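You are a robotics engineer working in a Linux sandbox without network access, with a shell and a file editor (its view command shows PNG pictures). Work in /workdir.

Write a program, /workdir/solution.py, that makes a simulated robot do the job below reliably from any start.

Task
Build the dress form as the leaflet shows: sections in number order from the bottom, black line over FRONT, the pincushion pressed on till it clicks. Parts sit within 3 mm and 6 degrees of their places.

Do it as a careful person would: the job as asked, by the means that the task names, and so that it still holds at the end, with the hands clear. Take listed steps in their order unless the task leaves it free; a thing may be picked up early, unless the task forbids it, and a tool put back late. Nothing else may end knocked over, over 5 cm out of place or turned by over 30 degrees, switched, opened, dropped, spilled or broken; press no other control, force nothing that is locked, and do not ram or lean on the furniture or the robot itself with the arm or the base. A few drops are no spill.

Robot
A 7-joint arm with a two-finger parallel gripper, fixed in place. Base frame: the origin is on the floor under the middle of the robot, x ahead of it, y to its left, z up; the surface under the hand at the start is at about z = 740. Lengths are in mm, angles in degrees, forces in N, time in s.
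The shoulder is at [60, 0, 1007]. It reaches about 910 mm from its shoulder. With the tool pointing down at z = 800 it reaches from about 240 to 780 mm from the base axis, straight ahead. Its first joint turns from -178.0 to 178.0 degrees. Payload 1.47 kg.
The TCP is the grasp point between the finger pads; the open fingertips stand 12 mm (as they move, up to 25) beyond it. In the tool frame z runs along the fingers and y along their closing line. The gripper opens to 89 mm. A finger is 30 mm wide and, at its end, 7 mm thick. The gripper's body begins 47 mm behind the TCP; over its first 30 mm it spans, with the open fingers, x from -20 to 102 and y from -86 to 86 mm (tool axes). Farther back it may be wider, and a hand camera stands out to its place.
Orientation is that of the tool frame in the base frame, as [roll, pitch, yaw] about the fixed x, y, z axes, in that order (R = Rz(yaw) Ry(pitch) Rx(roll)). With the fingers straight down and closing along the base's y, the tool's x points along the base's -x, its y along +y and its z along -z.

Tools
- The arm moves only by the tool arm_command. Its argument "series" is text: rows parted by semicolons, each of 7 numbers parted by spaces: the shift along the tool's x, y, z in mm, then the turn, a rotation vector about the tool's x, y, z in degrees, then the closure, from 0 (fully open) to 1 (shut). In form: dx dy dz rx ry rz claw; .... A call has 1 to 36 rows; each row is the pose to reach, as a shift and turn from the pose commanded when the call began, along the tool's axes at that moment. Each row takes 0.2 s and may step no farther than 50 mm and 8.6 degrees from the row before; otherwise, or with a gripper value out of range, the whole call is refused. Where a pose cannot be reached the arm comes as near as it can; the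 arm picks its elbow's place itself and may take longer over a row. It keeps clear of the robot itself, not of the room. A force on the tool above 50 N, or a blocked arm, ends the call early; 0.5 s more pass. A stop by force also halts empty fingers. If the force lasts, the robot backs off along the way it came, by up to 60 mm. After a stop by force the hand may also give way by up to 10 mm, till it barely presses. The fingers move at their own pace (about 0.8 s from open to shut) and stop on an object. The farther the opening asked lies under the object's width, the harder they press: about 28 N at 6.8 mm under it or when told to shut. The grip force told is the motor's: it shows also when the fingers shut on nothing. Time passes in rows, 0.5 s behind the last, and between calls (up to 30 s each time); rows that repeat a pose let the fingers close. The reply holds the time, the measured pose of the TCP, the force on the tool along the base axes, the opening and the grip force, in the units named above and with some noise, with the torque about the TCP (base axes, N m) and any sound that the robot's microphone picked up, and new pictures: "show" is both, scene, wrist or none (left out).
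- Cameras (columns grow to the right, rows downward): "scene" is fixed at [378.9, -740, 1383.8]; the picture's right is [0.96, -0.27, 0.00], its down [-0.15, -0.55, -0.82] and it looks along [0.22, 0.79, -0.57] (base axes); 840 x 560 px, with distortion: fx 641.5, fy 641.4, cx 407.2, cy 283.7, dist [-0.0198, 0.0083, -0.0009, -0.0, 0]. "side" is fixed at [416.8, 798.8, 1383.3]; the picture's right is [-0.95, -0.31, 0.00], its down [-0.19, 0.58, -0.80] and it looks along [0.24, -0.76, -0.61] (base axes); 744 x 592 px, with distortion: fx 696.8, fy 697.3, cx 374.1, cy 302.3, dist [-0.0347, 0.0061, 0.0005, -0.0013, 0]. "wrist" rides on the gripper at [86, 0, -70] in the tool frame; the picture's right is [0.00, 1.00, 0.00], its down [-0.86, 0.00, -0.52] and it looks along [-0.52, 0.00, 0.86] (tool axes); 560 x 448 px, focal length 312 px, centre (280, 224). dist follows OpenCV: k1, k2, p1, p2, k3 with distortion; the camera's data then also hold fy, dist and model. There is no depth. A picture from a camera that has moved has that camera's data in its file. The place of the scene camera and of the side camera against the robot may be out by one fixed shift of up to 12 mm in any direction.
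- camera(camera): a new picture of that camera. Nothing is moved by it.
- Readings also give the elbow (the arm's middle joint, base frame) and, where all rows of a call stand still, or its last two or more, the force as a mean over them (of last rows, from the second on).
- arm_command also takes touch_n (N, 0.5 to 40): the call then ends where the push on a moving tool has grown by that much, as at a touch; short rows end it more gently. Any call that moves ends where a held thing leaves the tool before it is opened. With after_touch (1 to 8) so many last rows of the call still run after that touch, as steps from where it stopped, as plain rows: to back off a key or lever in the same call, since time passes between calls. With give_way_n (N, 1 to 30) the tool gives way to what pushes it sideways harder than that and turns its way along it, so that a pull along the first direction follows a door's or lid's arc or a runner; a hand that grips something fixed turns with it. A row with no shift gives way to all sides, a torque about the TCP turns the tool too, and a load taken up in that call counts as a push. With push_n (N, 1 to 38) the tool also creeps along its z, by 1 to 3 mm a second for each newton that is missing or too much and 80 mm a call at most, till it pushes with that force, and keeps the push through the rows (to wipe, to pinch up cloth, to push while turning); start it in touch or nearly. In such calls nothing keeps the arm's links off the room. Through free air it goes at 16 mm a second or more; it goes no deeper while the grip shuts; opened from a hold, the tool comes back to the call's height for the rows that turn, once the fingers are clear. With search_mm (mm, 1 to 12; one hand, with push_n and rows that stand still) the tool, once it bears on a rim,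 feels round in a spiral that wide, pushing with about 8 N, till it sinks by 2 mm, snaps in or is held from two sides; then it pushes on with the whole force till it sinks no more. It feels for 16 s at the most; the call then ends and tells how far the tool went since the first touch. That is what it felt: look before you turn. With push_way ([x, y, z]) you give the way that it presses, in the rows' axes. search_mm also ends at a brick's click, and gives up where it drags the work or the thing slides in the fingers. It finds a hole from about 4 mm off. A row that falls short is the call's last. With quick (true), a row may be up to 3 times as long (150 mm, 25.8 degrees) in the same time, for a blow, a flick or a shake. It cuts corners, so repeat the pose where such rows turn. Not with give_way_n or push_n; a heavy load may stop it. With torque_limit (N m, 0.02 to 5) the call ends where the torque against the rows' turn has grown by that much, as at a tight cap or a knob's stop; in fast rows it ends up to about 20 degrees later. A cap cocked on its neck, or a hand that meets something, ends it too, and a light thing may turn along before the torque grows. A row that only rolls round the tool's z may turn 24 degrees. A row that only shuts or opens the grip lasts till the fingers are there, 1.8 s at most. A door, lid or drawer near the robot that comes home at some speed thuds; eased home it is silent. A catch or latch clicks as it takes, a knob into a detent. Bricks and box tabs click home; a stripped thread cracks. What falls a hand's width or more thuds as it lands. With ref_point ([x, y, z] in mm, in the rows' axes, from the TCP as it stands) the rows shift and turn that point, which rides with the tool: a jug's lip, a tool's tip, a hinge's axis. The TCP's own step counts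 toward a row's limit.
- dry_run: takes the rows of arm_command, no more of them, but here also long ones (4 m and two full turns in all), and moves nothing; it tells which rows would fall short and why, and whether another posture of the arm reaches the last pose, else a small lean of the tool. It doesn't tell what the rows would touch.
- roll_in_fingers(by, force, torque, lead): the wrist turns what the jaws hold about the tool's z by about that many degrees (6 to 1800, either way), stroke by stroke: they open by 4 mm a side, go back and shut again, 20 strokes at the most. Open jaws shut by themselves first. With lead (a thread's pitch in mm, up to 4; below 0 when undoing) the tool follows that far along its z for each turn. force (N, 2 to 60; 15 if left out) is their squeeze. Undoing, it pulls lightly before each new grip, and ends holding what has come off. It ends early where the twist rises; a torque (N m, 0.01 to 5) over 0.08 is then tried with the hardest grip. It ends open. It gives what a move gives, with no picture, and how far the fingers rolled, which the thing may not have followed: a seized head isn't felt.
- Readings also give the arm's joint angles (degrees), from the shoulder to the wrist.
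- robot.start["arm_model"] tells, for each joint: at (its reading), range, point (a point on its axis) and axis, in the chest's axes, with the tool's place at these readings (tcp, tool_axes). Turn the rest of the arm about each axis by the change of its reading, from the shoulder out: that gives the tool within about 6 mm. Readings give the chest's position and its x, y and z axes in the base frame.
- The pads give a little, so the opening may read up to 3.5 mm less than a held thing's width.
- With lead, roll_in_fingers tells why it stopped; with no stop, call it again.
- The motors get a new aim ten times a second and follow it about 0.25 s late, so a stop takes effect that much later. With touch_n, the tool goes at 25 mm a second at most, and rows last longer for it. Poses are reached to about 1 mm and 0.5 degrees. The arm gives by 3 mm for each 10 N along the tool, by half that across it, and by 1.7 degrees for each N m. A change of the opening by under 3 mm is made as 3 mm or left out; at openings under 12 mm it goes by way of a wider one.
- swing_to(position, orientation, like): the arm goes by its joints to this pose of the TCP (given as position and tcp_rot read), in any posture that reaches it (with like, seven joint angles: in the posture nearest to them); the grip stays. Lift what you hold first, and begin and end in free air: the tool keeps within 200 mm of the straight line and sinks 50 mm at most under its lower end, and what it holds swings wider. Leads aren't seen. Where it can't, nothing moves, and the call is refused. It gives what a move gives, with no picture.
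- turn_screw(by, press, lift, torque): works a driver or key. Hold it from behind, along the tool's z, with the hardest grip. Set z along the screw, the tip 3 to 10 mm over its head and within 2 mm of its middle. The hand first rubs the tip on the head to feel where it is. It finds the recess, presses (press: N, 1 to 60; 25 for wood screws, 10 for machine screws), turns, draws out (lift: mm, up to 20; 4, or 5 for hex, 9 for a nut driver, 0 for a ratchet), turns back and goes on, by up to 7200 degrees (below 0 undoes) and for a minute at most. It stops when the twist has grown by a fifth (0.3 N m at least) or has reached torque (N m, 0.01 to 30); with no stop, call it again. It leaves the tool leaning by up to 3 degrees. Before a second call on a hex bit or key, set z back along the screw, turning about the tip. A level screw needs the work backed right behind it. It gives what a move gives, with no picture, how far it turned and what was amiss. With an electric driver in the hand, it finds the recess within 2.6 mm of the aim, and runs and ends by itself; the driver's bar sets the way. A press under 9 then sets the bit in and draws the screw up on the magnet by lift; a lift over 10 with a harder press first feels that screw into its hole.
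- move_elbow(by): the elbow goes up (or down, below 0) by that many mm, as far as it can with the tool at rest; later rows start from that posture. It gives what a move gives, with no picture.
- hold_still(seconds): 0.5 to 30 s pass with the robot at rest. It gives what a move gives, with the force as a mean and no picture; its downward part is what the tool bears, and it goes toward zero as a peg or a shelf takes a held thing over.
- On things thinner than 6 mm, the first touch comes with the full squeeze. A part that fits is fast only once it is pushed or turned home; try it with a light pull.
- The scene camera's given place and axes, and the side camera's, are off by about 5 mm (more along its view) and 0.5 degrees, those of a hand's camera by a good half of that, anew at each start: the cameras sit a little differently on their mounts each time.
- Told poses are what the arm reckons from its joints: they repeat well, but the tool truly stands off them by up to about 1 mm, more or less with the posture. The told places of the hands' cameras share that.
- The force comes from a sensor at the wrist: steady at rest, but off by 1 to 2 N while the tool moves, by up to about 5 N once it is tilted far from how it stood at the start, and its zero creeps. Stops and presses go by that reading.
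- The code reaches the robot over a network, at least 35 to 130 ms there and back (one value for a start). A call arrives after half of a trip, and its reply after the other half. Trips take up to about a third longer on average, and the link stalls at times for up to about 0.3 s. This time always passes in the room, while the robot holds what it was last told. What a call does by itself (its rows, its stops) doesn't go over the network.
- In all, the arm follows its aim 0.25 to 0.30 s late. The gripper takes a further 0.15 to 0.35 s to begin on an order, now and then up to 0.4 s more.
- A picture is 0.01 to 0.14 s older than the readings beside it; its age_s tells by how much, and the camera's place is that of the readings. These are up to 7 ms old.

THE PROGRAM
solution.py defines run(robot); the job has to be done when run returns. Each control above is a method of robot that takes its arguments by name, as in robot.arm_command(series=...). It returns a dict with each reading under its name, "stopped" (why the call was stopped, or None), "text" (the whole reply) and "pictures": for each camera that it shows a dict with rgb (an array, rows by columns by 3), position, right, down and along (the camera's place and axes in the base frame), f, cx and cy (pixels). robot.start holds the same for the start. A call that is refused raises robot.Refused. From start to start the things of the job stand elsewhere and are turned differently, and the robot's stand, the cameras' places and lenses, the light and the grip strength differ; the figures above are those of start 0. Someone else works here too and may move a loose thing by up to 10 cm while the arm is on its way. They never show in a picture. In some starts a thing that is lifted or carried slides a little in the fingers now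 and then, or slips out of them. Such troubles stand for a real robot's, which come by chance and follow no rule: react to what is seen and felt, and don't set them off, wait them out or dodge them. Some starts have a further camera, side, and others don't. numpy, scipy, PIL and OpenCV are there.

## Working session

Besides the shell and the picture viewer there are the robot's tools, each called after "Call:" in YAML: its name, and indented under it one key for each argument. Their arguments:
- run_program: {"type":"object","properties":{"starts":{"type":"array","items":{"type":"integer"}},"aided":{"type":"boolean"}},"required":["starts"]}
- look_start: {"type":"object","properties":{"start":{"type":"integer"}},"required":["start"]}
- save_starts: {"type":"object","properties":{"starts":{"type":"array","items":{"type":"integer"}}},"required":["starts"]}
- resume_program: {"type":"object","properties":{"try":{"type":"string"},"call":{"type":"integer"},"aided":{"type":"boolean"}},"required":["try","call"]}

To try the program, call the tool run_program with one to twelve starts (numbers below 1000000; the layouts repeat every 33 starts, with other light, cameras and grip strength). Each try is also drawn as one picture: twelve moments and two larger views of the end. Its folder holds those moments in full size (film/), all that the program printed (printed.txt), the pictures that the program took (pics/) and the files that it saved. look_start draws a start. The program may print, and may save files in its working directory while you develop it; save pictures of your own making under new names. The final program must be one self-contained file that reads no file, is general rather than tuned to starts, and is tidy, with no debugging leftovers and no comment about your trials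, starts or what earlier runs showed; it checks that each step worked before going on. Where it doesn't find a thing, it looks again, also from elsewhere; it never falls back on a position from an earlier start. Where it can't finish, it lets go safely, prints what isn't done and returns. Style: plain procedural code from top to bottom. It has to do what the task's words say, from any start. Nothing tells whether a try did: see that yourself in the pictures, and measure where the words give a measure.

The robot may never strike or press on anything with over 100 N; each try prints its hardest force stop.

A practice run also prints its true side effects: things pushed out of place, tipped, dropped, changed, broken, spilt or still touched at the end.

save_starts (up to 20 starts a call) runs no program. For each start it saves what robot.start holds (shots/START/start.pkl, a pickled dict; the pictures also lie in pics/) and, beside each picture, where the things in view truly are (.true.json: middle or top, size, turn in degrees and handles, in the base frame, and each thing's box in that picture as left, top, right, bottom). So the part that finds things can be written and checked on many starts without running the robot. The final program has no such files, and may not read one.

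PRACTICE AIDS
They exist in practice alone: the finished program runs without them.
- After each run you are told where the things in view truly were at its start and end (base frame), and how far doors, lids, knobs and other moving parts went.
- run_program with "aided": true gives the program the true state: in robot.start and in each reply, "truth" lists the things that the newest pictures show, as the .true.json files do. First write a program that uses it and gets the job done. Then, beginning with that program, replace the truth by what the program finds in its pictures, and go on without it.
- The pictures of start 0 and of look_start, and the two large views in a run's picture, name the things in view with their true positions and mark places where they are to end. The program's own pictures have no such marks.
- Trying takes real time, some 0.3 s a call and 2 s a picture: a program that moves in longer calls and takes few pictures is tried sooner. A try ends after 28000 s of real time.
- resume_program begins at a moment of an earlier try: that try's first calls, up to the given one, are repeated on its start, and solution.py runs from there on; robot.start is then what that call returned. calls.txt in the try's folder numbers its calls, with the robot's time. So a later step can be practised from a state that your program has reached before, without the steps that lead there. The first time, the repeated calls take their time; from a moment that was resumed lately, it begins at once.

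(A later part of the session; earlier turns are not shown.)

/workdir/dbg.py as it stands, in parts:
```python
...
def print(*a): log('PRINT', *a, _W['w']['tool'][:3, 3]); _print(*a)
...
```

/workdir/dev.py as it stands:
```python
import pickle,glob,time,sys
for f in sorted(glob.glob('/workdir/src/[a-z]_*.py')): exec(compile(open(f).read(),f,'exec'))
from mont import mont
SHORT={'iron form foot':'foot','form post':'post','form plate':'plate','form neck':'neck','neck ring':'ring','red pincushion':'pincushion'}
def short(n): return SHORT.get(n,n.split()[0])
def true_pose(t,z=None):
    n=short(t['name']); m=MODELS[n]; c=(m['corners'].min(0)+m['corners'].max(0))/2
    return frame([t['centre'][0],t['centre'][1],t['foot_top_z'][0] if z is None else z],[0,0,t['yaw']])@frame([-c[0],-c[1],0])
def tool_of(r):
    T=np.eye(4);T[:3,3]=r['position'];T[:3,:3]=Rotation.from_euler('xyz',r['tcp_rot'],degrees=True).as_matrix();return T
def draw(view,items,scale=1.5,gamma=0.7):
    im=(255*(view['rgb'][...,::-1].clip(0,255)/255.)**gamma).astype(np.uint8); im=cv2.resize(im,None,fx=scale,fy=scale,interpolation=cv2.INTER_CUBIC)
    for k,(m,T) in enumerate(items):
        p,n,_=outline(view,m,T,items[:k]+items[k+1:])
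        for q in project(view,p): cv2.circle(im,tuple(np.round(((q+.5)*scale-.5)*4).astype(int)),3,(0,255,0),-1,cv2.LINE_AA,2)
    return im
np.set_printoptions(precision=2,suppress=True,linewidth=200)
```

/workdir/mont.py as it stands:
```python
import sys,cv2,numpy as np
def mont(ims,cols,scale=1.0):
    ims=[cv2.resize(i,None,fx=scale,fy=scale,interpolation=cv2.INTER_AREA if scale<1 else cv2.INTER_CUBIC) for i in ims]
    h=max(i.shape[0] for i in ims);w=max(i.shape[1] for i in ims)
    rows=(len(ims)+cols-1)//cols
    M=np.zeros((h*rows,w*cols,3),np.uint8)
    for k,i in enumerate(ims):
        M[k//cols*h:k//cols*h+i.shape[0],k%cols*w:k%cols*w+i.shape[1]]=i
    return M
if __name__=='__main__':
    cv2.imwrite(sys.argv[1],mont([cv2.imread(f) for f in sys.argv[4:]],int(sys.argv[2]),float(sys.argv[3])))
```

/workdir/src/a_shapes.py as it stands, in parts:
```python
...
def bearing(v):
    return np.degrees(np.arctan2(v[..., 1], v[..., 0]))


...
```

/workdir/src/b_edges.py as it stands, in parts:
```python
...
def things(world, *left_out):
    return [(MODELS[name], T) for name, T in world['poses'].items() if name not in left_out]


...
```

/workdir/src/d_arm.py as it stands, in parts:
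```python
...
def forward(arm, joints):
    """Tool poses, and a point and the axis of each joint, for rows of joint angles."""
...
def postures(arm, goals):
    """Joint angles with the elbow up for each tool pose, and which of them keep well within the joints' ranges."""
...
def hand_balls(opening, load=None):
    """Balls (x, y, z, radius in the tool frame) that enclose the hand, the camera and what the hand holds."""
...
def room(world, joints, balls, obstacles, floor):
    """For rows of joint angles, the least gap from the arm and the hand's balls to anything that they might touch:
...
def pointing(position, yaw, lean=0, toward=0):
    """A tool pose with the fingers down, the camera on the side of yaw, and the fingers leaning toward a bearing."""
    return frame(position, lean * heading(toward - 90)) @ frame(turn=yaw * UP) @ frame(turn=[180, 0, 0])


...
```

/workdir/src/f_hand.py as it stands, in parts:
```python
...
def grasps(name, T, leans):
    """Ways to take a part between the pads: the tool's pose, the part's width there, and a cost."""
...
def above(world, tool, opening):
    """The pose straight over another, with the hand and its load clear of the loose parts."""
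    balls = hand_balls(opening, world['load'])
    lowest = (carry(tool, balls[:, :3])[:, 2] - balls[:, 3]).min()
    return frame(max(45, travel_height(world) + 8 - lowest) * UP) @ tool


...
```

```bash
cd /workdir; for s in 3 7 9; do echo "== $s"; grep -E "PRINT|TEXT|TRUEMOVE|SWING|REFUSED|CRASH|check|ontop|feel|grasp|rest" runs/015_start$s/log.txt | grep -v "TRUEMOVE.*\] \[[0-9.]* [-0-9.]* \(786\|819\|837\|854\|871\|888\|905\|922\|939\|956\|973\|990\|1014\|1020\)" | cut -c1-140 | uniq -f2 | grep -v "cannot be taken" | head -24; done; cat > t10.py <<'E'
from dev import *
w=pickle.load(open('runs/015_start3/looks.pkl','rb'))[-1]['world']; name='rib'
T=w['poses'][name]; print(name,T[:3,3].round(),bearing(T[:3,0]).round(),'leaflet',w['poses']['leaflet'][:3,3].round(),'wall',w['wall'])
for tool,width,cost in grasps(name,T,range(-80,81,8)):
        j,f=postures(w['arm'],[tool,above(w,tool,width+16)])
        tl,_,_=forward(w['arm'],j)
        err=np.linalg.norm(tl[0,:3,3]-tool[:3,3])
        if err<40 and tool[2,0]>0:
            way=np.linspace(j[0],j[1],4)
            print(' w%.0f c%.0f'%(width,cost),'z',tool[:3,2].round(2),'err %.0f'%err,f,j[0].round(),np.ptp(j,axis=0).max().round(),'gap %.1f %.1f'%(room(w,way,hand_balls(0)[-4:],things(w,name),w['table']).min(),room(w,way,hand_balls(width+9),things(w,name),w['table']).min()))
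for lean in range(30,81,5):
    for r in range(940,700,-2):
        tool=pointing([60+r,0,765],0,lean,0); j,f=postures(w['arm'],tool)
        if f[0]: print(lean,r,j[0].round(),'tip reach',round(r+25*np.sin(np.radians(lean))),'wrist gap',room(w,j,hand_balls(0)[-4:],[],740).round()); break
E
python3 t10.py
```

```text
== 3
41 74 grasp post 0.00 [757.35 -194.91 740.55] [0.27 -0.06 -0.96] 0.28 20.00 -2.00
53 93 rest post [580.00 -360.00 740.55] 0.00 15.88
63 112 grasp rib 0.01 [784.37 378.14 740.56] [0.43 0.31 -0.85] 0.53 71.97 65.65
74 131 PRINT Trouble: the fingers did not close on the rib as they should [786.20 379.70 765.90]
77 135 TRUEMOVE rib section [781.00 375.00 751.00] [792.00 472.00 751.00] [72.00 56.00 23.00]
80 141 PRINT The rib is not where it was. [755.70 419.10 880.10]
84 152 grasp shoulder 0.00 [723.09 226.62 740.55] [0.00 0.00 -1.00] 0.00 45.98 1.68
101 178 rest shoulder [480.00 380.00 740.55] 0.00 0.20
113 198 grasp neck 0.00 [858.66 -200.07 740.55] [0.53 -0.02 -0.85] 0.53 31.60 53.42
128 219 rest neck [459.97 -120.50 740.55] 0.00 32.28
142 243 grasp ring 0.00 [710.86 127.69 740.55] [0.00 0.00 -1.00] 0.00 33.00 -10.94
156 263 rest ring [420.00 260.00 740.55] 0.00 0.85
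156 263 SWING [10.60 45.40 0.50 70.50 0.10 64.20 4.50] [23.13 25.03 0.25 101.65 0.33 52.99 5.90] [-2.73 5.57 -0.75 -8.35 0.47 2.51 -1.00] [4
157 265 PRINT Trouble: the ring slipped out of the fingers [623.60 206.70 860.00]
162 271 check foot 0.76
168 279 grasp ring 0.00 [680.74 145.93 740.55] [0.00 0.00 -1.00] 0.00 33.00 -10.94
179 296 rest ring [420.00 260.00 740.55] 0.00 0.60
191 316 grasp ring 0.00 [419.72 259.65 740.55] [0.00 0.00 -1.00] 0.00 33.00 -10.94
207 338 rest ring [420.00 260.00 740.55] 0.00 0.22
218 357 grasp pincushion 0.00 [685.65 16.67 740.55] [0.00 0.00 -1.00] 0.00 34.20 -15.65
235 379 rest pincushion [420.00 -220.00 740.55] 0.00 0.26
270 428 feel 15.37 [-0.80 -0.04] [-0.70 1.50 3.30] [0.07 -0.01 -0.01]
271 430 feel 11.87 [-0.84 0.16] [0.20 1.60 -0.30] [0.15 -0.03 -0.02]
608 886 PRINT Not done: rib, bust, chest, shoulder, neck, ring, pincushion [736.50 370.90 955.20]
== 7
40 77 grasp post 0.00 [861.19 -168.04 739.71] [0.71 0.23 -0.67] 0.74 24.49 88.63
53 100 rest post [660.00 -200.00 739.71] 0.00 47.15
66 122 grasp plate 0.00 [358.37 141.72 739.71] [-0.10 0.09 -0.99] -0.14 49.98 -9.91
78 140 rest plate [320.00 380.00 739.71] 0.00 7.73
89 164 grasp rib 0.02 [758.48 381.46 739.72] [0.49 0.19 -0.85] 0.53 71.97 52.90
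110 193 rest rib [482.10 404.54 739.71] 0.00 32.31
123 217 grasp ring 0.00 [678.22 80.05 739.71] [0.00 0.00 -1.00] 0.00 33.00 -10.94
138 239 rest ring [500.00 -120.00 739.71] 0.00 1.40
151 261 grasp pincushion 0.00 [716.83 -0.71 739.71] [0.00 0.00 -1.00] 0.00 34.20 -15.65
163 279 rest pincushion [560.00 -180.00 739.71] 0.00 0.41
198 331 feel 16.23 [-0.08 -0.53] [-0.80 0.20 3.20] [0.01 -0.03 0.03]
199 332 feel 16.23 [0.02 -0.63] [-2.60 -0.40 6.90] [0.04 0.06 0.05]
200 334 feel 16.13 [0.12 -0.33] [-1.00 -0.80 7.60] [0.04 0.03 0.05]
201 335 feel 16.03 [0.22 -0.33] [-1.90 -0.90 9.40] [0.03 0.02 0.06]
202 336 feel 16.03 [0.22 -0.23] [-1.80 -1.00 9.20] [0.03 0.03 0.06]
203 338 feel 10.33 [0.52 0.74] [2.50 0.50 1.00] [0.00 -0.20 0.04]
373 588 feel 2.67 [1.09 0.81] [0.30 0.10 0.10] [-0.06 -0.06 0.02]
374 589 feel 1.47 [1.09 0.60] [0.10 -0.10 0.00] [-0.02 -0.08 0.02]
759 1106 PRINT The dress form is built, and the pincushion has clicked home. [540.80 81.10 1164.90]
== 9
41 70 grasp neck 0.01 [654.62 -106.77 740.08] [0.00 0.00 -1.00] 0.00 33.99 -15.60
57 91 rest neck [360.43 -259.74 740.08] 0.00 0.15
70 113 grasp ring 0.00 [702.68 -381.43 740.08] [0.24 -0.14 -0.96] 0.28 33.00 17.28
86 134 rest ring [340.00 -420.00 740.08] 0.00 16.53
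100 161 grasp pincushion 0.00 [736.47 -119.99 740.08] [0.13 -0.05 -0.99] 0.14 34.20 -8.37
111 179 rest pincushion [540.00 280.00 740.08] 0.00 7.70
150 232 feel 16.51 [0.43 0.05] [-0.80 0.50 3.10] [-0.07 -0.03 0.02]
151 233 feel 16.41 [0.43 0.15] [-2.40 0.70 6.80] [-0.01 0.06 0.04]
152 234 feel 16.31 [0.23 0.06] [-2.60 0.20 7.80] [-0.06 0.03 0.03]
153 235 feel 11.01 [-0.62 0.21] [2.30 -0.60 -0.10] [-0.21 -0.14 0.03]
678 940 PRINT The dress form is built, and the pincushion has clicked home. [553.40 -126.90 1163.90]
rib [795. 474. 741.] -54.0 leaflet [838.  72. 740.] wall 1012.5747775377944
 w72 c47 z [ 0.43  0.31 -0.85] err 36 [False False] [32. 85.  0. 26.  3. 37. -5.] 16.0 gap 30.0 -35.7
 w72 c55 z [ 0.52  0.38 -0.77] err 21 [False False] [33. 81.  0. 36.  5. 22. -7.] 6.0 gap 19.5 -38.9
 w72 c63 z [ 0.6   0.44 -0.67] err 3 [False  True] [33. 92.  0. 22.  8. 18. -9.] 14.0 gap 4.5 -45.7
 w72 c71 z [ 0.67  0.49 -0.56] err 0 [ True  True] [ 35.  89.   0.  33.  26.   3. -27.] 11.0 gap -3.4 -47.7
 w72 c79 z [ 0.73  0.53 -0.44] err 11 [False False] [ 27.  94.   0.  29. -40.  -9.  35.] 14.0 gap -12.2 -42.8
 w72 c87 z [ 0.77  0.56 -0.31] err 12 [False  True] [ 29. 106.   0.  13. -25. -11.  22.] 26.0 gap -47.8 -47.8
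 w72 c95 z [ 0.8   0.58 -0.17] err 29 [False False] [ 31. 108.   0.  16.  -9. -24.   7.] 9.0 gap -83.8 -83.8
 w72 c59 z [ 0.4   0.5  -0.77] err 26 [False False] [ 31.  82.   0.  33.  24.  29. -36.] 6.0 gap 20.8 -32.5
 w72 c67 z [ 0.47  0.58 -0.67] err 18 [False False] [ 30. 101.   0.   3.  26.  32. -37.] 24.0 gap 18.1 -34.4
 w72 c75 z [ 0.52  0.64 -0.56] err 1 [False  True] [ 32.  92.   0.  22.  54.  19. -63.] 15.0 gap 16.4 -42.2
 w72 c82 z [ 0.56  0.7  -0.44] err 0 [False  True] [ 33.  91.   0.  24.  83.  16. -91.] 14.0 gap 20.5 -43.0
 w72 c90 z [ 0.6   0.74 -0.31] err 0 [False  True] [  32.   92.    0.   24.  109.   19. -116.] 15.0 gap -0.7 -43.8
 w72 c98 z [ 0.62  0.77 -0.17] err 3 [False  True] [  31.   98.    0.   16.  123.   23. -129.] 25.0 gap -21.5 -44.9
 w70 c91 z [ 0.34  0.76 -0.56] err 17 [False False] [ 28.  96.   0.  12.  56.  37. -74.] 7.0 gap 37.2 -30.2
 w70 c97 z [ 0.36  0.82 -0.44] err 13 [False False] [ 28.  87.   0.  30.  82.  33. -99.] 13.0 gap 22.7 -29.5
 w70 c104 z [ 0.39  0.87 -0.31] err 16 [False False] [ 27. 105.   0.   3.  84.  36. -96.] 22.0 gap 7.5 -29.1
 w70 c110 z [ 0.4   0.9  -0.17] err 13 [False False] [  26.   97.    0.   19.  106.   40. -118.] 9.0 gap -11.9 -32.2
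 w67 c115 z [ 0.15  0.94 -0.31] err 37 [False False] [  22.   96.    0.   16.   82.   53. -104.] 5.0 gap 2.2 -12.8
 w67 c115 z [ 0.94 -0.15 -0.31] err 24 [False False] [ 41.  89.   0.  29. -91.  46. 111.] 6.0 gap -69.0 -94.8
 w67 c120 z [ 0.97 -0.15 -0.17] err 34 [False False] [  42.   85.    0.   38. -105.   50.  125.] 8.0 gap -73.9 -87.9
 w70 c91 z [ 0.82  0.09 -0.56] err 7 [False False] [ 36.  93.   0.  19. -57.  28.  71.] 9.0 gap -20.0 -76.5
 w70 c97 z [ 0.89  0.1  -0.44] err 4 [False  True] [ 36.  89.   0.  26. -82.  26.  95.] 9.0 gap -36.3 -83.6
 w70 c104 z [ 0.95  0.1  -0.31] err 2 [False  True] [ 36.  98.   0.  15. -93.  29. 104.] 22.0 gap -51.1 -86.6
 w70 c110 z [ 0.98  0.1  -0.17] err 9 [False  True] [  37.  103.    0.    9. -107.   31.  115.] 30.0 gap -51.5 -85.3
 w72 c51 z [ 0.49  0.19 -0.85] err 38 [False False] [ 34.  84.   0.  25. -10.  39.  18.] 3.0 gap 26.4 -37.7
 w72 c59 z [ 0.6   0.23 -0.77] err 23 [False False] [ 34.  82.   0.  35. -17.  25.  25.] 6.0 gap 14.2 -44.8
 w72 c67 z [ 0.69  0.27 -0.67] err 6 [False False] [ 33.  89.   0.  25. -26.  20.  33.] 7.0 gap -1.1 -51.9
 w72 c74 z [ 0.77  0.3  -0.56] err 0 [False  True] [ 32.  90.   0.  26. -49.  12.  55.] 13.0 gap -15.2 -53.1
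 w72 c82 z [ 0.84  0.32 -0.44] err 0 [False  True] [ 30.  93.   0.  21. -79.   9.  83.] 15.0 gap -24.2 -53.4
 w72 c90 z [ 0.89  0.34 -0.31] err 2 [False  True] [  31.   97.    0.   15. -110.   10.  113.] 20.0 gap -22.9 -53.3
 w72 c98 z [ 0.92  0.35 -0.17] err 4 [False  True] [  33.   91.    0.   26. -144.   20.  147.] 14.0 gap -22.2 -60.7
30 832 [-0. 80.  0. 34.  0. 36.  0.] tip reach 844 wrist gap [75.]
35 844 [-0. 81.  0. 35.  0. 29.  0.] tip reach 858 wrist gap [69.]
40 854 [-0. 82.  0. 35.  0. 22.  0.] tip reach 870 wrist gap [63.]
45 862 [-0. 84.  0. 35.  0. 16. -0.] tip reach 880 wrist gap [55.]
50 868 [-0. 86.  0. 34.  0.  9. -0.] tip reach 887 wrist gap [40.]
55 870 [-0. 88.  0. 36.  0.  2. -0.] tip reach 890 wrist gap [19.]
60 870 [-0. 90.  0. 35.  0. -5. -0.] tip reach 892 wrist gap [-2.]
65 868 [ -0.  93.   0.  34.  -0. -11.   0.] tip reach 891 wrist gap [-25.]
70 862 [ -0.  95.   0.  34.  -0. -19.   0.] tip reach 885 wrist gap [-47.]
75 854 [ -0.  98.   0.  32.   0. -25.   0.] tip reach 878 wrist gap [-70.]
80 842 [ -0. 100.   0.  33.   0. -32.   0.] tip reach 867 wrist gap [-92.]
```

```bash
cd /workdir; ls; wc -l src/*.py; cat mk.sh; cat dbg.py
```

```text
P.json
base.py
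cal.pkl
crops.py
dbg.py
dev.py
ex1.py
ex2.py
ex3.py
ex4.py
ex5.py
fitshape.py
ims.pkl
mk.sh
mont.py
o1.txt
o2.txt
pics
resume.py
runs
shapes.py
shots
solution.py
src
start0
state.pkl
t1.py
t10.py
t11.py
t12.py
t13.py
t2.py
t3.py
t4.py
t5.py
t6.py
t7.py
t8.py
t9.py
tab.py
ten.pkl
v
vis.py
worlds.pkl
x_resume.py
x_survey.py
  207 src/a_shapes.py
  163 src/b_edges.py
  185 src/c_find.py
  222 src/d_arm.py
  192 src/e_look.py
  225 src/f_hand.py
  312 src/g_job.py
 1506 total
cd /workdir; cat src/[a-z]_*.py dbg.py "$@" > solution.py; python3 -c "import ast;ast.parse(open('solution.py').read())"


import pickle, traceback, time
_LOG = []
def log(*a):
    def f(x):
        if isinstance(x, (float, np.floating)): return '%.2f' % x
        if isinstance(x, (np.ndarray, list, tuple)) and len(x) and not isinstance(x[0], str): return '[' + ' '.join('%.2f' % v for v in x) + ']'
        return str(x)
    _LOG.append('%d %.0f ' % (_W['calls'], _W['w']['reply']['t']) + ' '.join(f(x) for x in a))
_W = dict(calls=0, looks=[])
_print = print
def print(*a): log('PRINT', *a, _W['w']['tool'][:3, 3]); _print(*a)
_take = take_reading
def take_reading(world, reply):
    _W['w'] = world; _W['calls'] += 'pictures' in reply and reply is not world['robot'].start or reply is not world['robot'].start
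    extra = [l for l in reply.get('text', '').split('\n') if l.split(':')[0] not in reply and 'as much as was asked' not in l and l.strip()]
    try: _take(world, reply)
    finally:
        if extra: log('TEXT', extra)
_look = look
def look(world):
    v = _look(world); r = world['reply']
    _W['looks'].append(dict(call=_W['calls'], pic={k: x for k, x in r['pictures']['wrist'].items() if k != 'rgb'}, tool=world['tool'], opening=world['opening'], truth=r.get('truth'),
                            world={k: (dict(x) if k == 'poses' else x) for k, x in world.items() if k not in ('robot', 'reply')}))
    for t in r.get('truth') or []:
        c = np.array(t.get('centre', t.get('top')), float); n = t['name']; o = _W.setdefault('true', {}).get(n)
        if o is not None and np.linalg.norm(c - o) > 2.5 and not (world['load'] and world['load'][0] in n): log('TRUEMOVE', n, o, c, t.get('size'))
        _W['true'][n] = c
        if world['load'] and world['load'][0] in n: _W['true'].pop(n)
    return v
_run = run
def run(robot):
    t0 = time.process_time()
    sw = robot.swing_to
    def swing(**k):
        try: r = sw(**k)
        except Exception as e: log('REFUSED', _W['w']['joints'], k['like'], e); raise
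        d = np.array(r['joint angles']) - k['like']
        if np.linalg.norm(forward(_W['w']['arm'], np.array([k['like']]))[1][0, 3] - r['elbow']) > 25 or abs(d[6]) > 30: log('SWING', _W['w']['joints'], k['like'], d, np.array(r['position']) - k['position'])
        return r
    robot.swing_to = swing
    try: _run(robot)
    except Exception: log('CRASH', traceback.format_exc()); _print(traceback.format_exc()[-700:])
    _print('built', _W['w']['built'], 'cpu', round(time.process_time() - t0))
    open('log.txt', 'w').write('\n'.join(_LOG) + '\n'); pickle.dump(_W['looks'], open('looks.pkl', 'wb'))
```

```bash
cd /workdir; cat src/a_shapes.py src/b_edges.py
```

```text
"""Builds the dress form: post into the foot, plate, sections 1 to 10, neck, ring, pincushion.

Every part is found by fitting its outline to the hand camera's pictures. Poses are 4 x 4 matrices in
the base frame, in mm and degrees. A part's origin is at its bottom, on the form's axis; its front is -y.
"""
import cv2
import numpy as np
from scipy.sparse.csgraph import dijkstra
from scipy.spatial import ConvexHull
from scipy.spatial.transform import Rotation

UP = np.array([0.0, 0.0, 1.0])
SECTIONS = ('seat', 'hip', 'haunch', 'belly', 'waist', 'midriff', 'rib', 'bust', 'chest', 'shoulder')
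ORDER = ('foot', 'post', 'plate') + SECTIONS + ('neck', 'ring', 'pincushion')

# Half length, depth to the front and depth to the back: at the seams between the sections, and half way up each.
SEAMS = ((39, 24, 26), (42, 25, 29), (43, 26, 31), (39, 25, 27), (33, 23, 22),
         (30, 22, 20), (32, 25, 21), (36, 33, 23), (38, 30, 25), (43, 23, 23))
MIDDLES = ((40.5, 24.5, 27.5), (42.4, 25.5, 30.1), (41.8, 25.5, 27.9), (35.7, 23.8, 24.1), (30.9, 22.3, 20.6),
           (30.5, 23.2, 20.3), (34.0, 29.7, 22.0), (36.8, 32.0, 24.2), (40.8, 26.2, 24.2))
# Each section's tenon against the wood beside it: logarithms of red over green, green over blue, and brightness.
TENON_COLOURS = np.array([(0.94, -0.16, -0.63), (0.36, 0.37, -0.23), (0.0, 0.73, -0.08), (-0.64, 0.26, -0.47),
                          (-1.09, -0.37, -0.1), (-0.52, -0.78, -0.36), (0.31, -0.95, -0.44), (0.22, -0.43, 0.18),
                          (-0.14, -0.29, 0.38), (-0.1, -0.25, -0.52)])

# How far a fit may move a pose, by shift and by turn.
ON_TABLE = (20, 20, 0.05, 0.05, 0.05, 20)
ROUGHLY_ON_TABLE = (10, 10, 3, 0.3, 0.3, 15)
LOOSE = (8, 8, 3, 8, 8, 12)
IN_HAND = (4, 0.7, 3, 2, 8, 4)
ON_FORM = (1, 1, 0.05, 0.05, 0.05, 2)


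# ---------------------------------------------------------------- geometry

def unit(v):
    return v / np.maximum(np.linalg.norm(v, axis=-1, keepdims=True), 1e-9)


def wrap(angle, period=360):
    return (angle + period / 2) % period - period / 2


def heading(angle):
    return np.array([np.cos(np.radians(angle)), np.sin(np.radians(angle)), 0.0])


def bearing(v):
    return np.degrees(np.arctan2(v[..., 1], v[..., 0]))


def frame(position=(0, 0, 0), turn=(0, 0, 0)):
    T = np.eye(4)
    T[:3, :3] = Rotation.from_rotvec(np.array(turn, float), degrees=True).as_matrix()
    T[:3, 3] = position
    return T


def inverse(T):
    return np.linalg.inv(T)


def carry(T, points):
    return np.asarray(points, float) @ T[:3, :3].T + T[:3, 3]


def turn_of(T):
    return Rotation.from_matrix(T[:3, :3]).as_rotvec(degrees=True)


def tilt_of(T):
    return np.degrees(np.arccos(np.clip(T[2, 2], -1, 1)))


def turned(T, turn, about):
    return frame(about, turn) @ frame(-np.asarray(about, float)) @ T


def levelled(T, z):
    return frame([T[0, 3], T[1, 3], z], bearing(T[:3, 0]) * UP)


# ---------------------------------------------------------------- shapes

def oval(z, half, front=None, back=None, power=2.0, count=64):
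    angle = (np.arange(count) + 0.5) * 2 * np.pi / count
    c, s = np.cos(angle), np.sin(angle)
    front = half if front is None else front
    back = front if back is None else back
    r = (np.abs(c) ** power + np.abs(s) ** power) ** (-1 / power)
    return np.c_[half * r * c, np.where(s < 0, front, back) * r * s, np.full(count, z)]


def oblong(z, a, b, x=0.0, y=0.0):
    return np.array([[x + a, y + b, z], [x - a, y + b, z], [x - a, y - b, z], [x + a, y - b, z]], float)


def solid_edges(rings):
    """Edges of a stack of rings: both ends and the normals of the two faces that meet there."""
    here = np.array(rings)
    ahead = np.roll(here, -1, 1)
    side = unit(np.cross(ahead[1:] - here[:-1], here[1:] - ahead[:-1]))
    lid = np.tile(UP, (1, here.shape[1], 1))
    faces = np.concatenate([-lid, side, lid])
    around = np.stack([here, ahead, faces[:-1], faces[1:]], 2)
    upward = np.stack([here[:-1], here[1:], np.roll(side, 1, 1), side], 2)
    return np.concatenate([around, upward]).reshape(-1, 4, 3)


def marking(points, normal, closed=True):
    normal = np.broadcast_to(normal, points.shape)
    edges = np.stack([points, np.roll(points, -1, 0), normal, normal], 1)
    return edges if closed else edges[:-1]


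def black_line(rings, half_width):
    spine = np.array([[0, ring[:, 1].min(), ring[0, 2]] for ring in rings])
    normal = unit(np.cross([1, 0, 0], np.diff(spine, axis=0)))
    side = np.outer(np.broadcast_to(half_width, len(spine)), [1, 0, 0])
    return [marking(spine + way * side, np.r_[normal, normal[-1:]], False) for way in (-1, 1)]


def make_model(solids, marks=(), pitch=1.6, **facts):
    """Points along all edges of some convex solids and of the marks on them, with the solids' bounding planes."""
    groups = [solid_edges(rings) for rings in solids] + list(marks)
    edges = np.concatenate(groups)
    owner = np.concatenate([np.full(len(group), i) for i, group in enumerate(groups)])
    counts = np.maximum(1, np.round(np.linalg.norm(edges[:, 1] - edges[:, 0], axis=1) / pitch)).astype(int)
    share = np.concatenate([(np.arange(count) + 0.5) / count for count in counts])
    edges, owner = np.repeat(edges, counts, 0), np.repeat(owner, counts)
    clouds = [np.concatenate([ring[::max(1, len(ring) // 24)] for ring in rings]) for rings in solids]
    corners = np.concatenate(clouds)
    middle = (corners.min(0) + corners.max(0)) / 2
    return dict(points=edges[:, 0] + share[:, None] * (edges[:, 1] - edges[:, 0]),
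                tangents=unit(edges[:, 1] - edges[:, 0]), normals=edges[:, 2:], owner=owner,
                sharp=((edges[:, 2] * edges[:, 3]).sum(1) < 0.85) | (owner >= len(solids)),
                hulls=[np.unique(np.round(ConvexHull(cloud).equations, 4), axis=0) for cloud in clouds],
                clouds=clouds, corners=corners, middle=middle, radius=np.linalg.norm(corners - middle, axis=1).max(),
                wall=np.array(solids[0]), extent=(corners @ DIRECTIONS.T).max(0), **facts)


def make_models():
    """Facts: colour, the turn after which it looks the same, its height over the part below, how far it slides on."""
    def tenon(z):
        return [oblong(z, 10, 5.5), oblong(z + 4.5, 10, 5.5), oblong(z + 6, 8.5, 4)]

    def slab(*levels):
        return [oval(*level, power=2.3) for level in levels]

    mortise = marking(oblong(0, 10.3, 5.8), -UP)
    models = {}
    models['foot'] = make_model(
        [[oval(0, 58.8, 46.4), oval(2, 61.5, 49.1), oval(6.7, 61.5, 49.1), oval(11.3, 51.4, 41), oval(12, 40, 32)],
         [oblong(12, 17, 17), oblong(30, 17, 17)]],
        [marking(oblong(30, 10.2, 10.2), UP), marking(oblong(12.4, 18.3, 6.8, y=-27.6), UP)],
        colour='black', period=360, rise=0, lead=0)
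    models['post'] = make_model(
        [[oblong(0, 8.6, 8.6), oblong(1.4, 10, 10), oblong(66.6, 10, 10), oblong(68, 8.6, 8.6)]],
        colour='brown', period=90, rise=12, lead=18)
    models['plate'] = make_model(
        [slab((0, 34, 20), (20, 39, 25)), tenon(20)], [marking(oblong(0, 10.3, 10.3), -UP)],
        colour='brown', period=180, rise=54, lead=14)
    for i, name in enumerate(SECTIONS[:-1]):
        rings = slab((0, *SEAMS[i]), (8.5, *MIDDLES[i]), (17, *SEAMS[i + 1]))
        models[name] = make_model([rings, tenon(17)], black_line(rings, 0.06 * MIDDLES[i][0]) + [mortise],
                                  colour='wood', period=360, rise=17 if i else 20, lead=6)
    rings = slab((0, *SEAMS[-1]), (8.2, 42.1, 21.1, 22), (11, 38.2, 19.7, 20.8), (17, 17, 14, 15))
    models['shoulder'] = make_model(
        [rings, tenon(17)], black_line(rings, [2.6, 2.5, 2.3, 1]) + [marking(rings[-1], UP), mortise],
        colour='wood', period=360, rise=17, lead=6)
    rings = slab((0, 17, 14, 15), (20, 14, 14, 14))
    pin = [oval(20, 3.9, count=24), oval(37, 3.9, count=24), oval(38, 2.9, count=24)]
    models['neck'] = make_model([rings, pin], black_line(rings, 1) + [mortise],
                                colour='wood', period=360, rise=17, lead=6)
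    models['ring'] = make_model(
        [[oval(0, 15.4), oval(1.1, 16.5), oval(7.9, 16.5), oval(9, 15.4)]],
        [marking(oval(9, 4.2, count=24), UP), marking(oval(0, 4.2, count=24), -UP)],
        colour='brown', period=0, rise=20, lead=18)
    dome = ((11.8, 16.4), (14.2, 17.1), (17.8, 17.1), (21.2, 15.6), (24, 12.7), (26.1, 8.4), (27, 3.5))
    models['pincushion'] = make_model(
        [[oval(0, 15.8), oval(11.8, 15.8)], [oval(*level) for level in dome]],
        [marking(oval(0, 4.2, count=24), -UP)], colour='red', period=0, rise=9, lead=9)
    sheet = [carry(frame(turn=[0, -60, 0]), oblong(z, 148.5, 210, x=148.5)) for z in (-1, 0)]
    models['leaflet'] = make_model([sheet], pitch=6)
    models['leaflet']['extent'] = (np.r_[sheet[1], oblong(0, 100, 210, x=100)] @ DIRECTIONS.T).max(0)
    return models


DIRECTIONS = np.array([heading(k * 360 / count) * np.cos(np.radians(rise)) + UP * np.sin(np.radians(rise))
                       for rise, count in ((-90, 1), (-60, 8), (-30, 12), (0, 24), (30, 12), (60, 8), (90, 1))
                       for k in range(count)])
MODELS = make_models()


def finger_reach(opening):
    """How far the fingertips stand beyond the TCP."""
    return np.interp(opening, [0, 18, 36, 53, 71, 89], [25.2, 25.6, 24.9, 22.8, 19.0, 12.7])


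def finger_model(opening):
    tip, inner = finger_reach(opening), opening / 2
    solids = []
    for side in (-1, 1):
        solids += [[oblong(z, 15.5, 3.7, y=side * (inner + 3.8)) for z in (tip - 44, tip + 0.5)],
                   [oblong(z, 12, 5, y=side * (inner + 11)) for z in (tip - 45, tip - 17)],
                   [oblong(-58, 21, 30, y=side * (inner / 2 + 36)), oblong(tip - 40, 21, 9, y=side * (inner + 14))]]
    return make_model(solids, pitch=100)


# ---------------------------------------------------------------- fitting outlines to pictures

def make_view(world, picture, tool, opening):
    told = np.eye(4)
    told[:3, :3] = Rotation.from_matrix(np.array([picture[k] for k in ('right', 'down', 'along')]).T).as_matrix()
    told[:3, 3] = picture['position']
    rgb = cv2.GaussianBlur(picture['rgb'].astype(np.float32), (0, 0), 0.7)
    tone = rgb @ np.array([[0.3, 0.55, 0.15], [1.0, -0.2, -0.8], [-0.4, 0.9, -0.5]], np.float32).T
    return dict(told=told, camera=told @ world['mount'], focal=picture['f'], rgb=rgb, tone=tone,
                centre=np.array([picture['cx'], picture['cy']]) - 0.5, tool=tool, fingers=finger_model(opening))


def project(view, points):
    local = (np.asarray(points) - view['camera'][:3, 3]) @ view['camera'][:3, :3]
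    return view['centre'] + view['focal'] * local[..., :2] / np.maximum(local[..., 2:], 1.0)


def on_plane(view, pixels, z):
    camera = view['camera']
    rays = (pixels - view['centre']) / view['focal'] @ camera[:3, :2].T + camera[:3, 2]
    return camera[:3, 3] + rays * (z - camera[2, 3]) / np.minimum(rays[..., 2:], -1e-3)


def in_picture(view, pixels, border=4):
    return np.all((pixels > border) & (pixels < np.array(view['rgb'].shape[1::-1]) - 1 - border), -1)


def sample(image, pixels):
    flat = pixels.reshape(-1, 2).astype(np.float32)
    padded = np.concatenate([flat, np.zeros((512 - len(flat) % 512, 2), np.float32)]).reshape(-1, 512, 2)
    values = cv2.remap(image, padded, None, cv2.INTER_CUBIC, borderMode=cv2.BORDER_REPLICATE)
    return values.reshape((-1,) + image.shape[2:])[:len(flat)].reshape(pixels.shape[:-1] + image.shape[2:])


def behind(points, eye, planes):
    """Whether a convex solid lies between the points and the eye."""
    distance = np.linalg.norm(eye - points, axis=1)
    rate = unit(eye - points) @ planes[:, :3].T
    crossing = -(points @ planes[:, :3].T + planes[:, 3]) / np.where(np.abs(rate) < 1e-9, 1e-9, rate)
    enter = np.where(rate < 0, crossing, 0).max(1).clip(0)
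    leave = np.minimum(np.where(rate >= 0, crossing, 1e9).min(1), distance)
    return leave - enter > 0.6


def unhidden(view, points, others):
    """Which points show in the picture, past the fingers and the other things (pairs of model and pose)."""
    eye = view['camera'][:3, 3]
    seen = in_picture(view, project(view, points))
    for model, T in [(view['fingers'], view['tool'])] + others:
        to_thing = carry(T, model['middle']) - eye
        along = unit(points - eye) @ to_thing
        near = np.flatnonzero(seen & (to_thing @ to_thing - along ** 2 < model['radius'] ** 2))
        if len(near):
            local = carry(inverse(T), np.vstack([points[near], eye]))
            seen[near] = ~np.any([behind(local[:-1], local[-1], planes) for planes in model['hulls']], 0)
    return seen


def outline(view, model, T, others):
    """The edge points that show, their normals in the picture, and the share of the outline that they make up."""
    eye = carry(inverse(T), view['camera'][:3, 3])
    facing = np.einsum('ik,ijk->ij', unit(eye - model['points']), model['normals'])
    kept = np.flatnonzero((facing.prod(1) < 0) | (model['sharp'] & (facing.min(1) > 0.12)))
    for i, planes in enumerate(model['hulls']):
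        kept = kept[~behind(model['points'][kept], eye, planes) | (model['owner'][kept] == i)]
    points = carry(T, model['points'][kept])
    along = project(view, points + model['tangents'][kept] @ T[:3, :3].T) - project(view, points)
    seen = unhidden(view, points, others)
    long = np.linalg.norm(along, axis=1) * np.linalg.norm(eye - model['middle']) > 0.25 * view['focal']
    return points[seen & long], unit(along[seen & long])[:, ::-1] * [1, -1], seen.sum() / max(1, len(seen))


def find_edges(view, pixels, normals, reach):
    """For each pixel, the offset of the likeliest edge along its normal and how distinct that edge is."""
    steps = np.arange(-reach - 1, reach + 1.01, 0.5)
    at = pixels[:, None] + normals[:, None] * steps[:, None]
    across = normals[:, None, ::-1] * [1, -1]
    profile = sum(sample(view['tone'], at + k * across) for k in (-1, 0, 1)) / 3
    slope = np.linalg.norm(profile[:, 2:] - profile[:, :-2], axis=2) * np.sqrt(80 / (profile[:, 1:-1, 0] + 25))
    before, peak, after = slope[:, :-2], slope[:, 1:-1], slope[:, 2:]
    offset = steps[2:-2] + 0.25 * (before - after) / np.minimum(before - 2 * peak + after, -1e-6)
    is_peak = (peak >= before) & (peak >= after) & (peak > 2.5)
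    best = np.arange(len(pixels)), (is_peak * peak / (peak + 10) * np.exp(-(offset / reach) ** 2)).argmax(1)
    return offset[best] * is_peak[best], (peak[best] / (peak[best] + 8)) ** 2 * is_peak[best]


def edge_errors(view, model, T, others, reach):
    """Edge points, pixels of edge shift for each mm that they move, their errors in pixels and their weights."""
    points, normals, _ = outline(view, model, T, others)
    error, weight = find_edges(view, project(view, points), normals, reach)
    axes = view['camera'][:3, :3]
    local = (points - view['camera'][:3, 3]) @ axes
    rate = np.c_[normals, -(normals * local[:, :2]).sum(1) / local[:, 2]] * view['focal'] / local[:, 2:]
    return points, rate @ axes.T, error, weight / (1 + (error / (0.35 * reach)) ** 2)


def motion_rates(points, rate, about, axes):
    return np.c_[rate @ axes, np.radians(np.cross(points - about, rate)) @ axes]


def fit(views, pieces, T, others, leeway, reaches=(6, 4, 3, 2, 2), axes=np.eye(3)):
    """Moves a rigid group (pairs of model and pose within it) onto its edges; leeway is by shift and by turn."""
    stiffness = 1 / np.square(leeway)
    pivot = carry(pieces[-1][1], pieces[-1][0]['middle'])
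    moved = np.zeros(6)
    for reach in reaches:
        matrix, pull = np.diag(stiffness), -stiffness * moved
        placed = [(model, T @ offset) for model, offset in pieces]
        about = carry(T, pivot)
        for view in views:
            for i, (model, pose) in enumerate(placed):
                points, rate, error, weight = edge_errors(view, model, pose, others + placed[i + 1:], reach)
                rates = motion_rates(points, rate, about, axes)
                matrix += rates.T @ (rates * weight[:, None])
                pull += rates.T @ (weight * error)
        step = np.linalg.solve(matrix, pull)
        moved += step
        T = frame(axes @ step[:3]) @ turned(T, axes @ step[3:], about)
    return T


def support(view, model, T, others):
    """How well the picture's edges bear out a pose (0 to 1), and the share of the outline that shows."""
    points, normals, share = outline(view, model, T, others)
    if len(points) < 15:
        return 0.0, 0.0
    error, weight = find_edges(view, project(view, points), normals, 2)
    return np.mean(np.minimum(1, 5 * weight) * np.exp(-(error / 0.9) ** 2)), share


def calibrate(world, views):
    """Fits how the camera sits on the hand and the table's height, together with the parts that lie on it."""
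    names = [name for name in ORDER if name in world['poses'] and tilt_of(world['poses'][name]) < 3]
    for reach in (6, 5, 4, 3, 2, 2):
        matrix = np.diag([0.02] * 3 + [1.0] * 3 + [0.05] + [0.01] * 3 * len(names))
        pull = np.zeros(len(matrix))
        for view in views:
            for i, name in enumerate(names):
                T = world['poses'][name]
                points, rate, error, weight = edge_errors(view, MODELS[name], T, things(world, name), reach)
                own = motion_rates(points, rate, T[:3, 3], np.eye(3))
                camera = motion_rates(points, rate, view['camera'][:3, 3], view['camera'][:3, :3])
                rates = np.c_[-camera, own[:, [2, 0, 1, 5]]]
                columns = list(range(7)) + [7 + 3 * i, 8 + 3 * i, 9 + 3 * i]
                matrix[np.ix_(columns, columns)] += rates.T @ (rates * weight[:, None])
                pull[columns] += rates.T @ (weight * error)
        step = np.linalg.solve(matrix, pull)
        world['mount'] = world['mount'] @ frame(step[:3], step[3:6])
        world['table'] += step[6]
        for name, (x, y, yaw) in zip(names, step[7:].reshape(-1, 3)):
            world['poses'][name] = levelled(frame([x, y, 0]) @ world['poses'][name] @ frame(turn=yaw * UP), world['table'])
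        for view in views:
            view['camera'] = view['told'] @ world['mount']


def things(world, *left_out):
    return [(MODELS[name], T) for name, T in world['poses'].items() if name not in left_out]


def alone(name):
    return [(MODELS[name], np.eye(4))]
```

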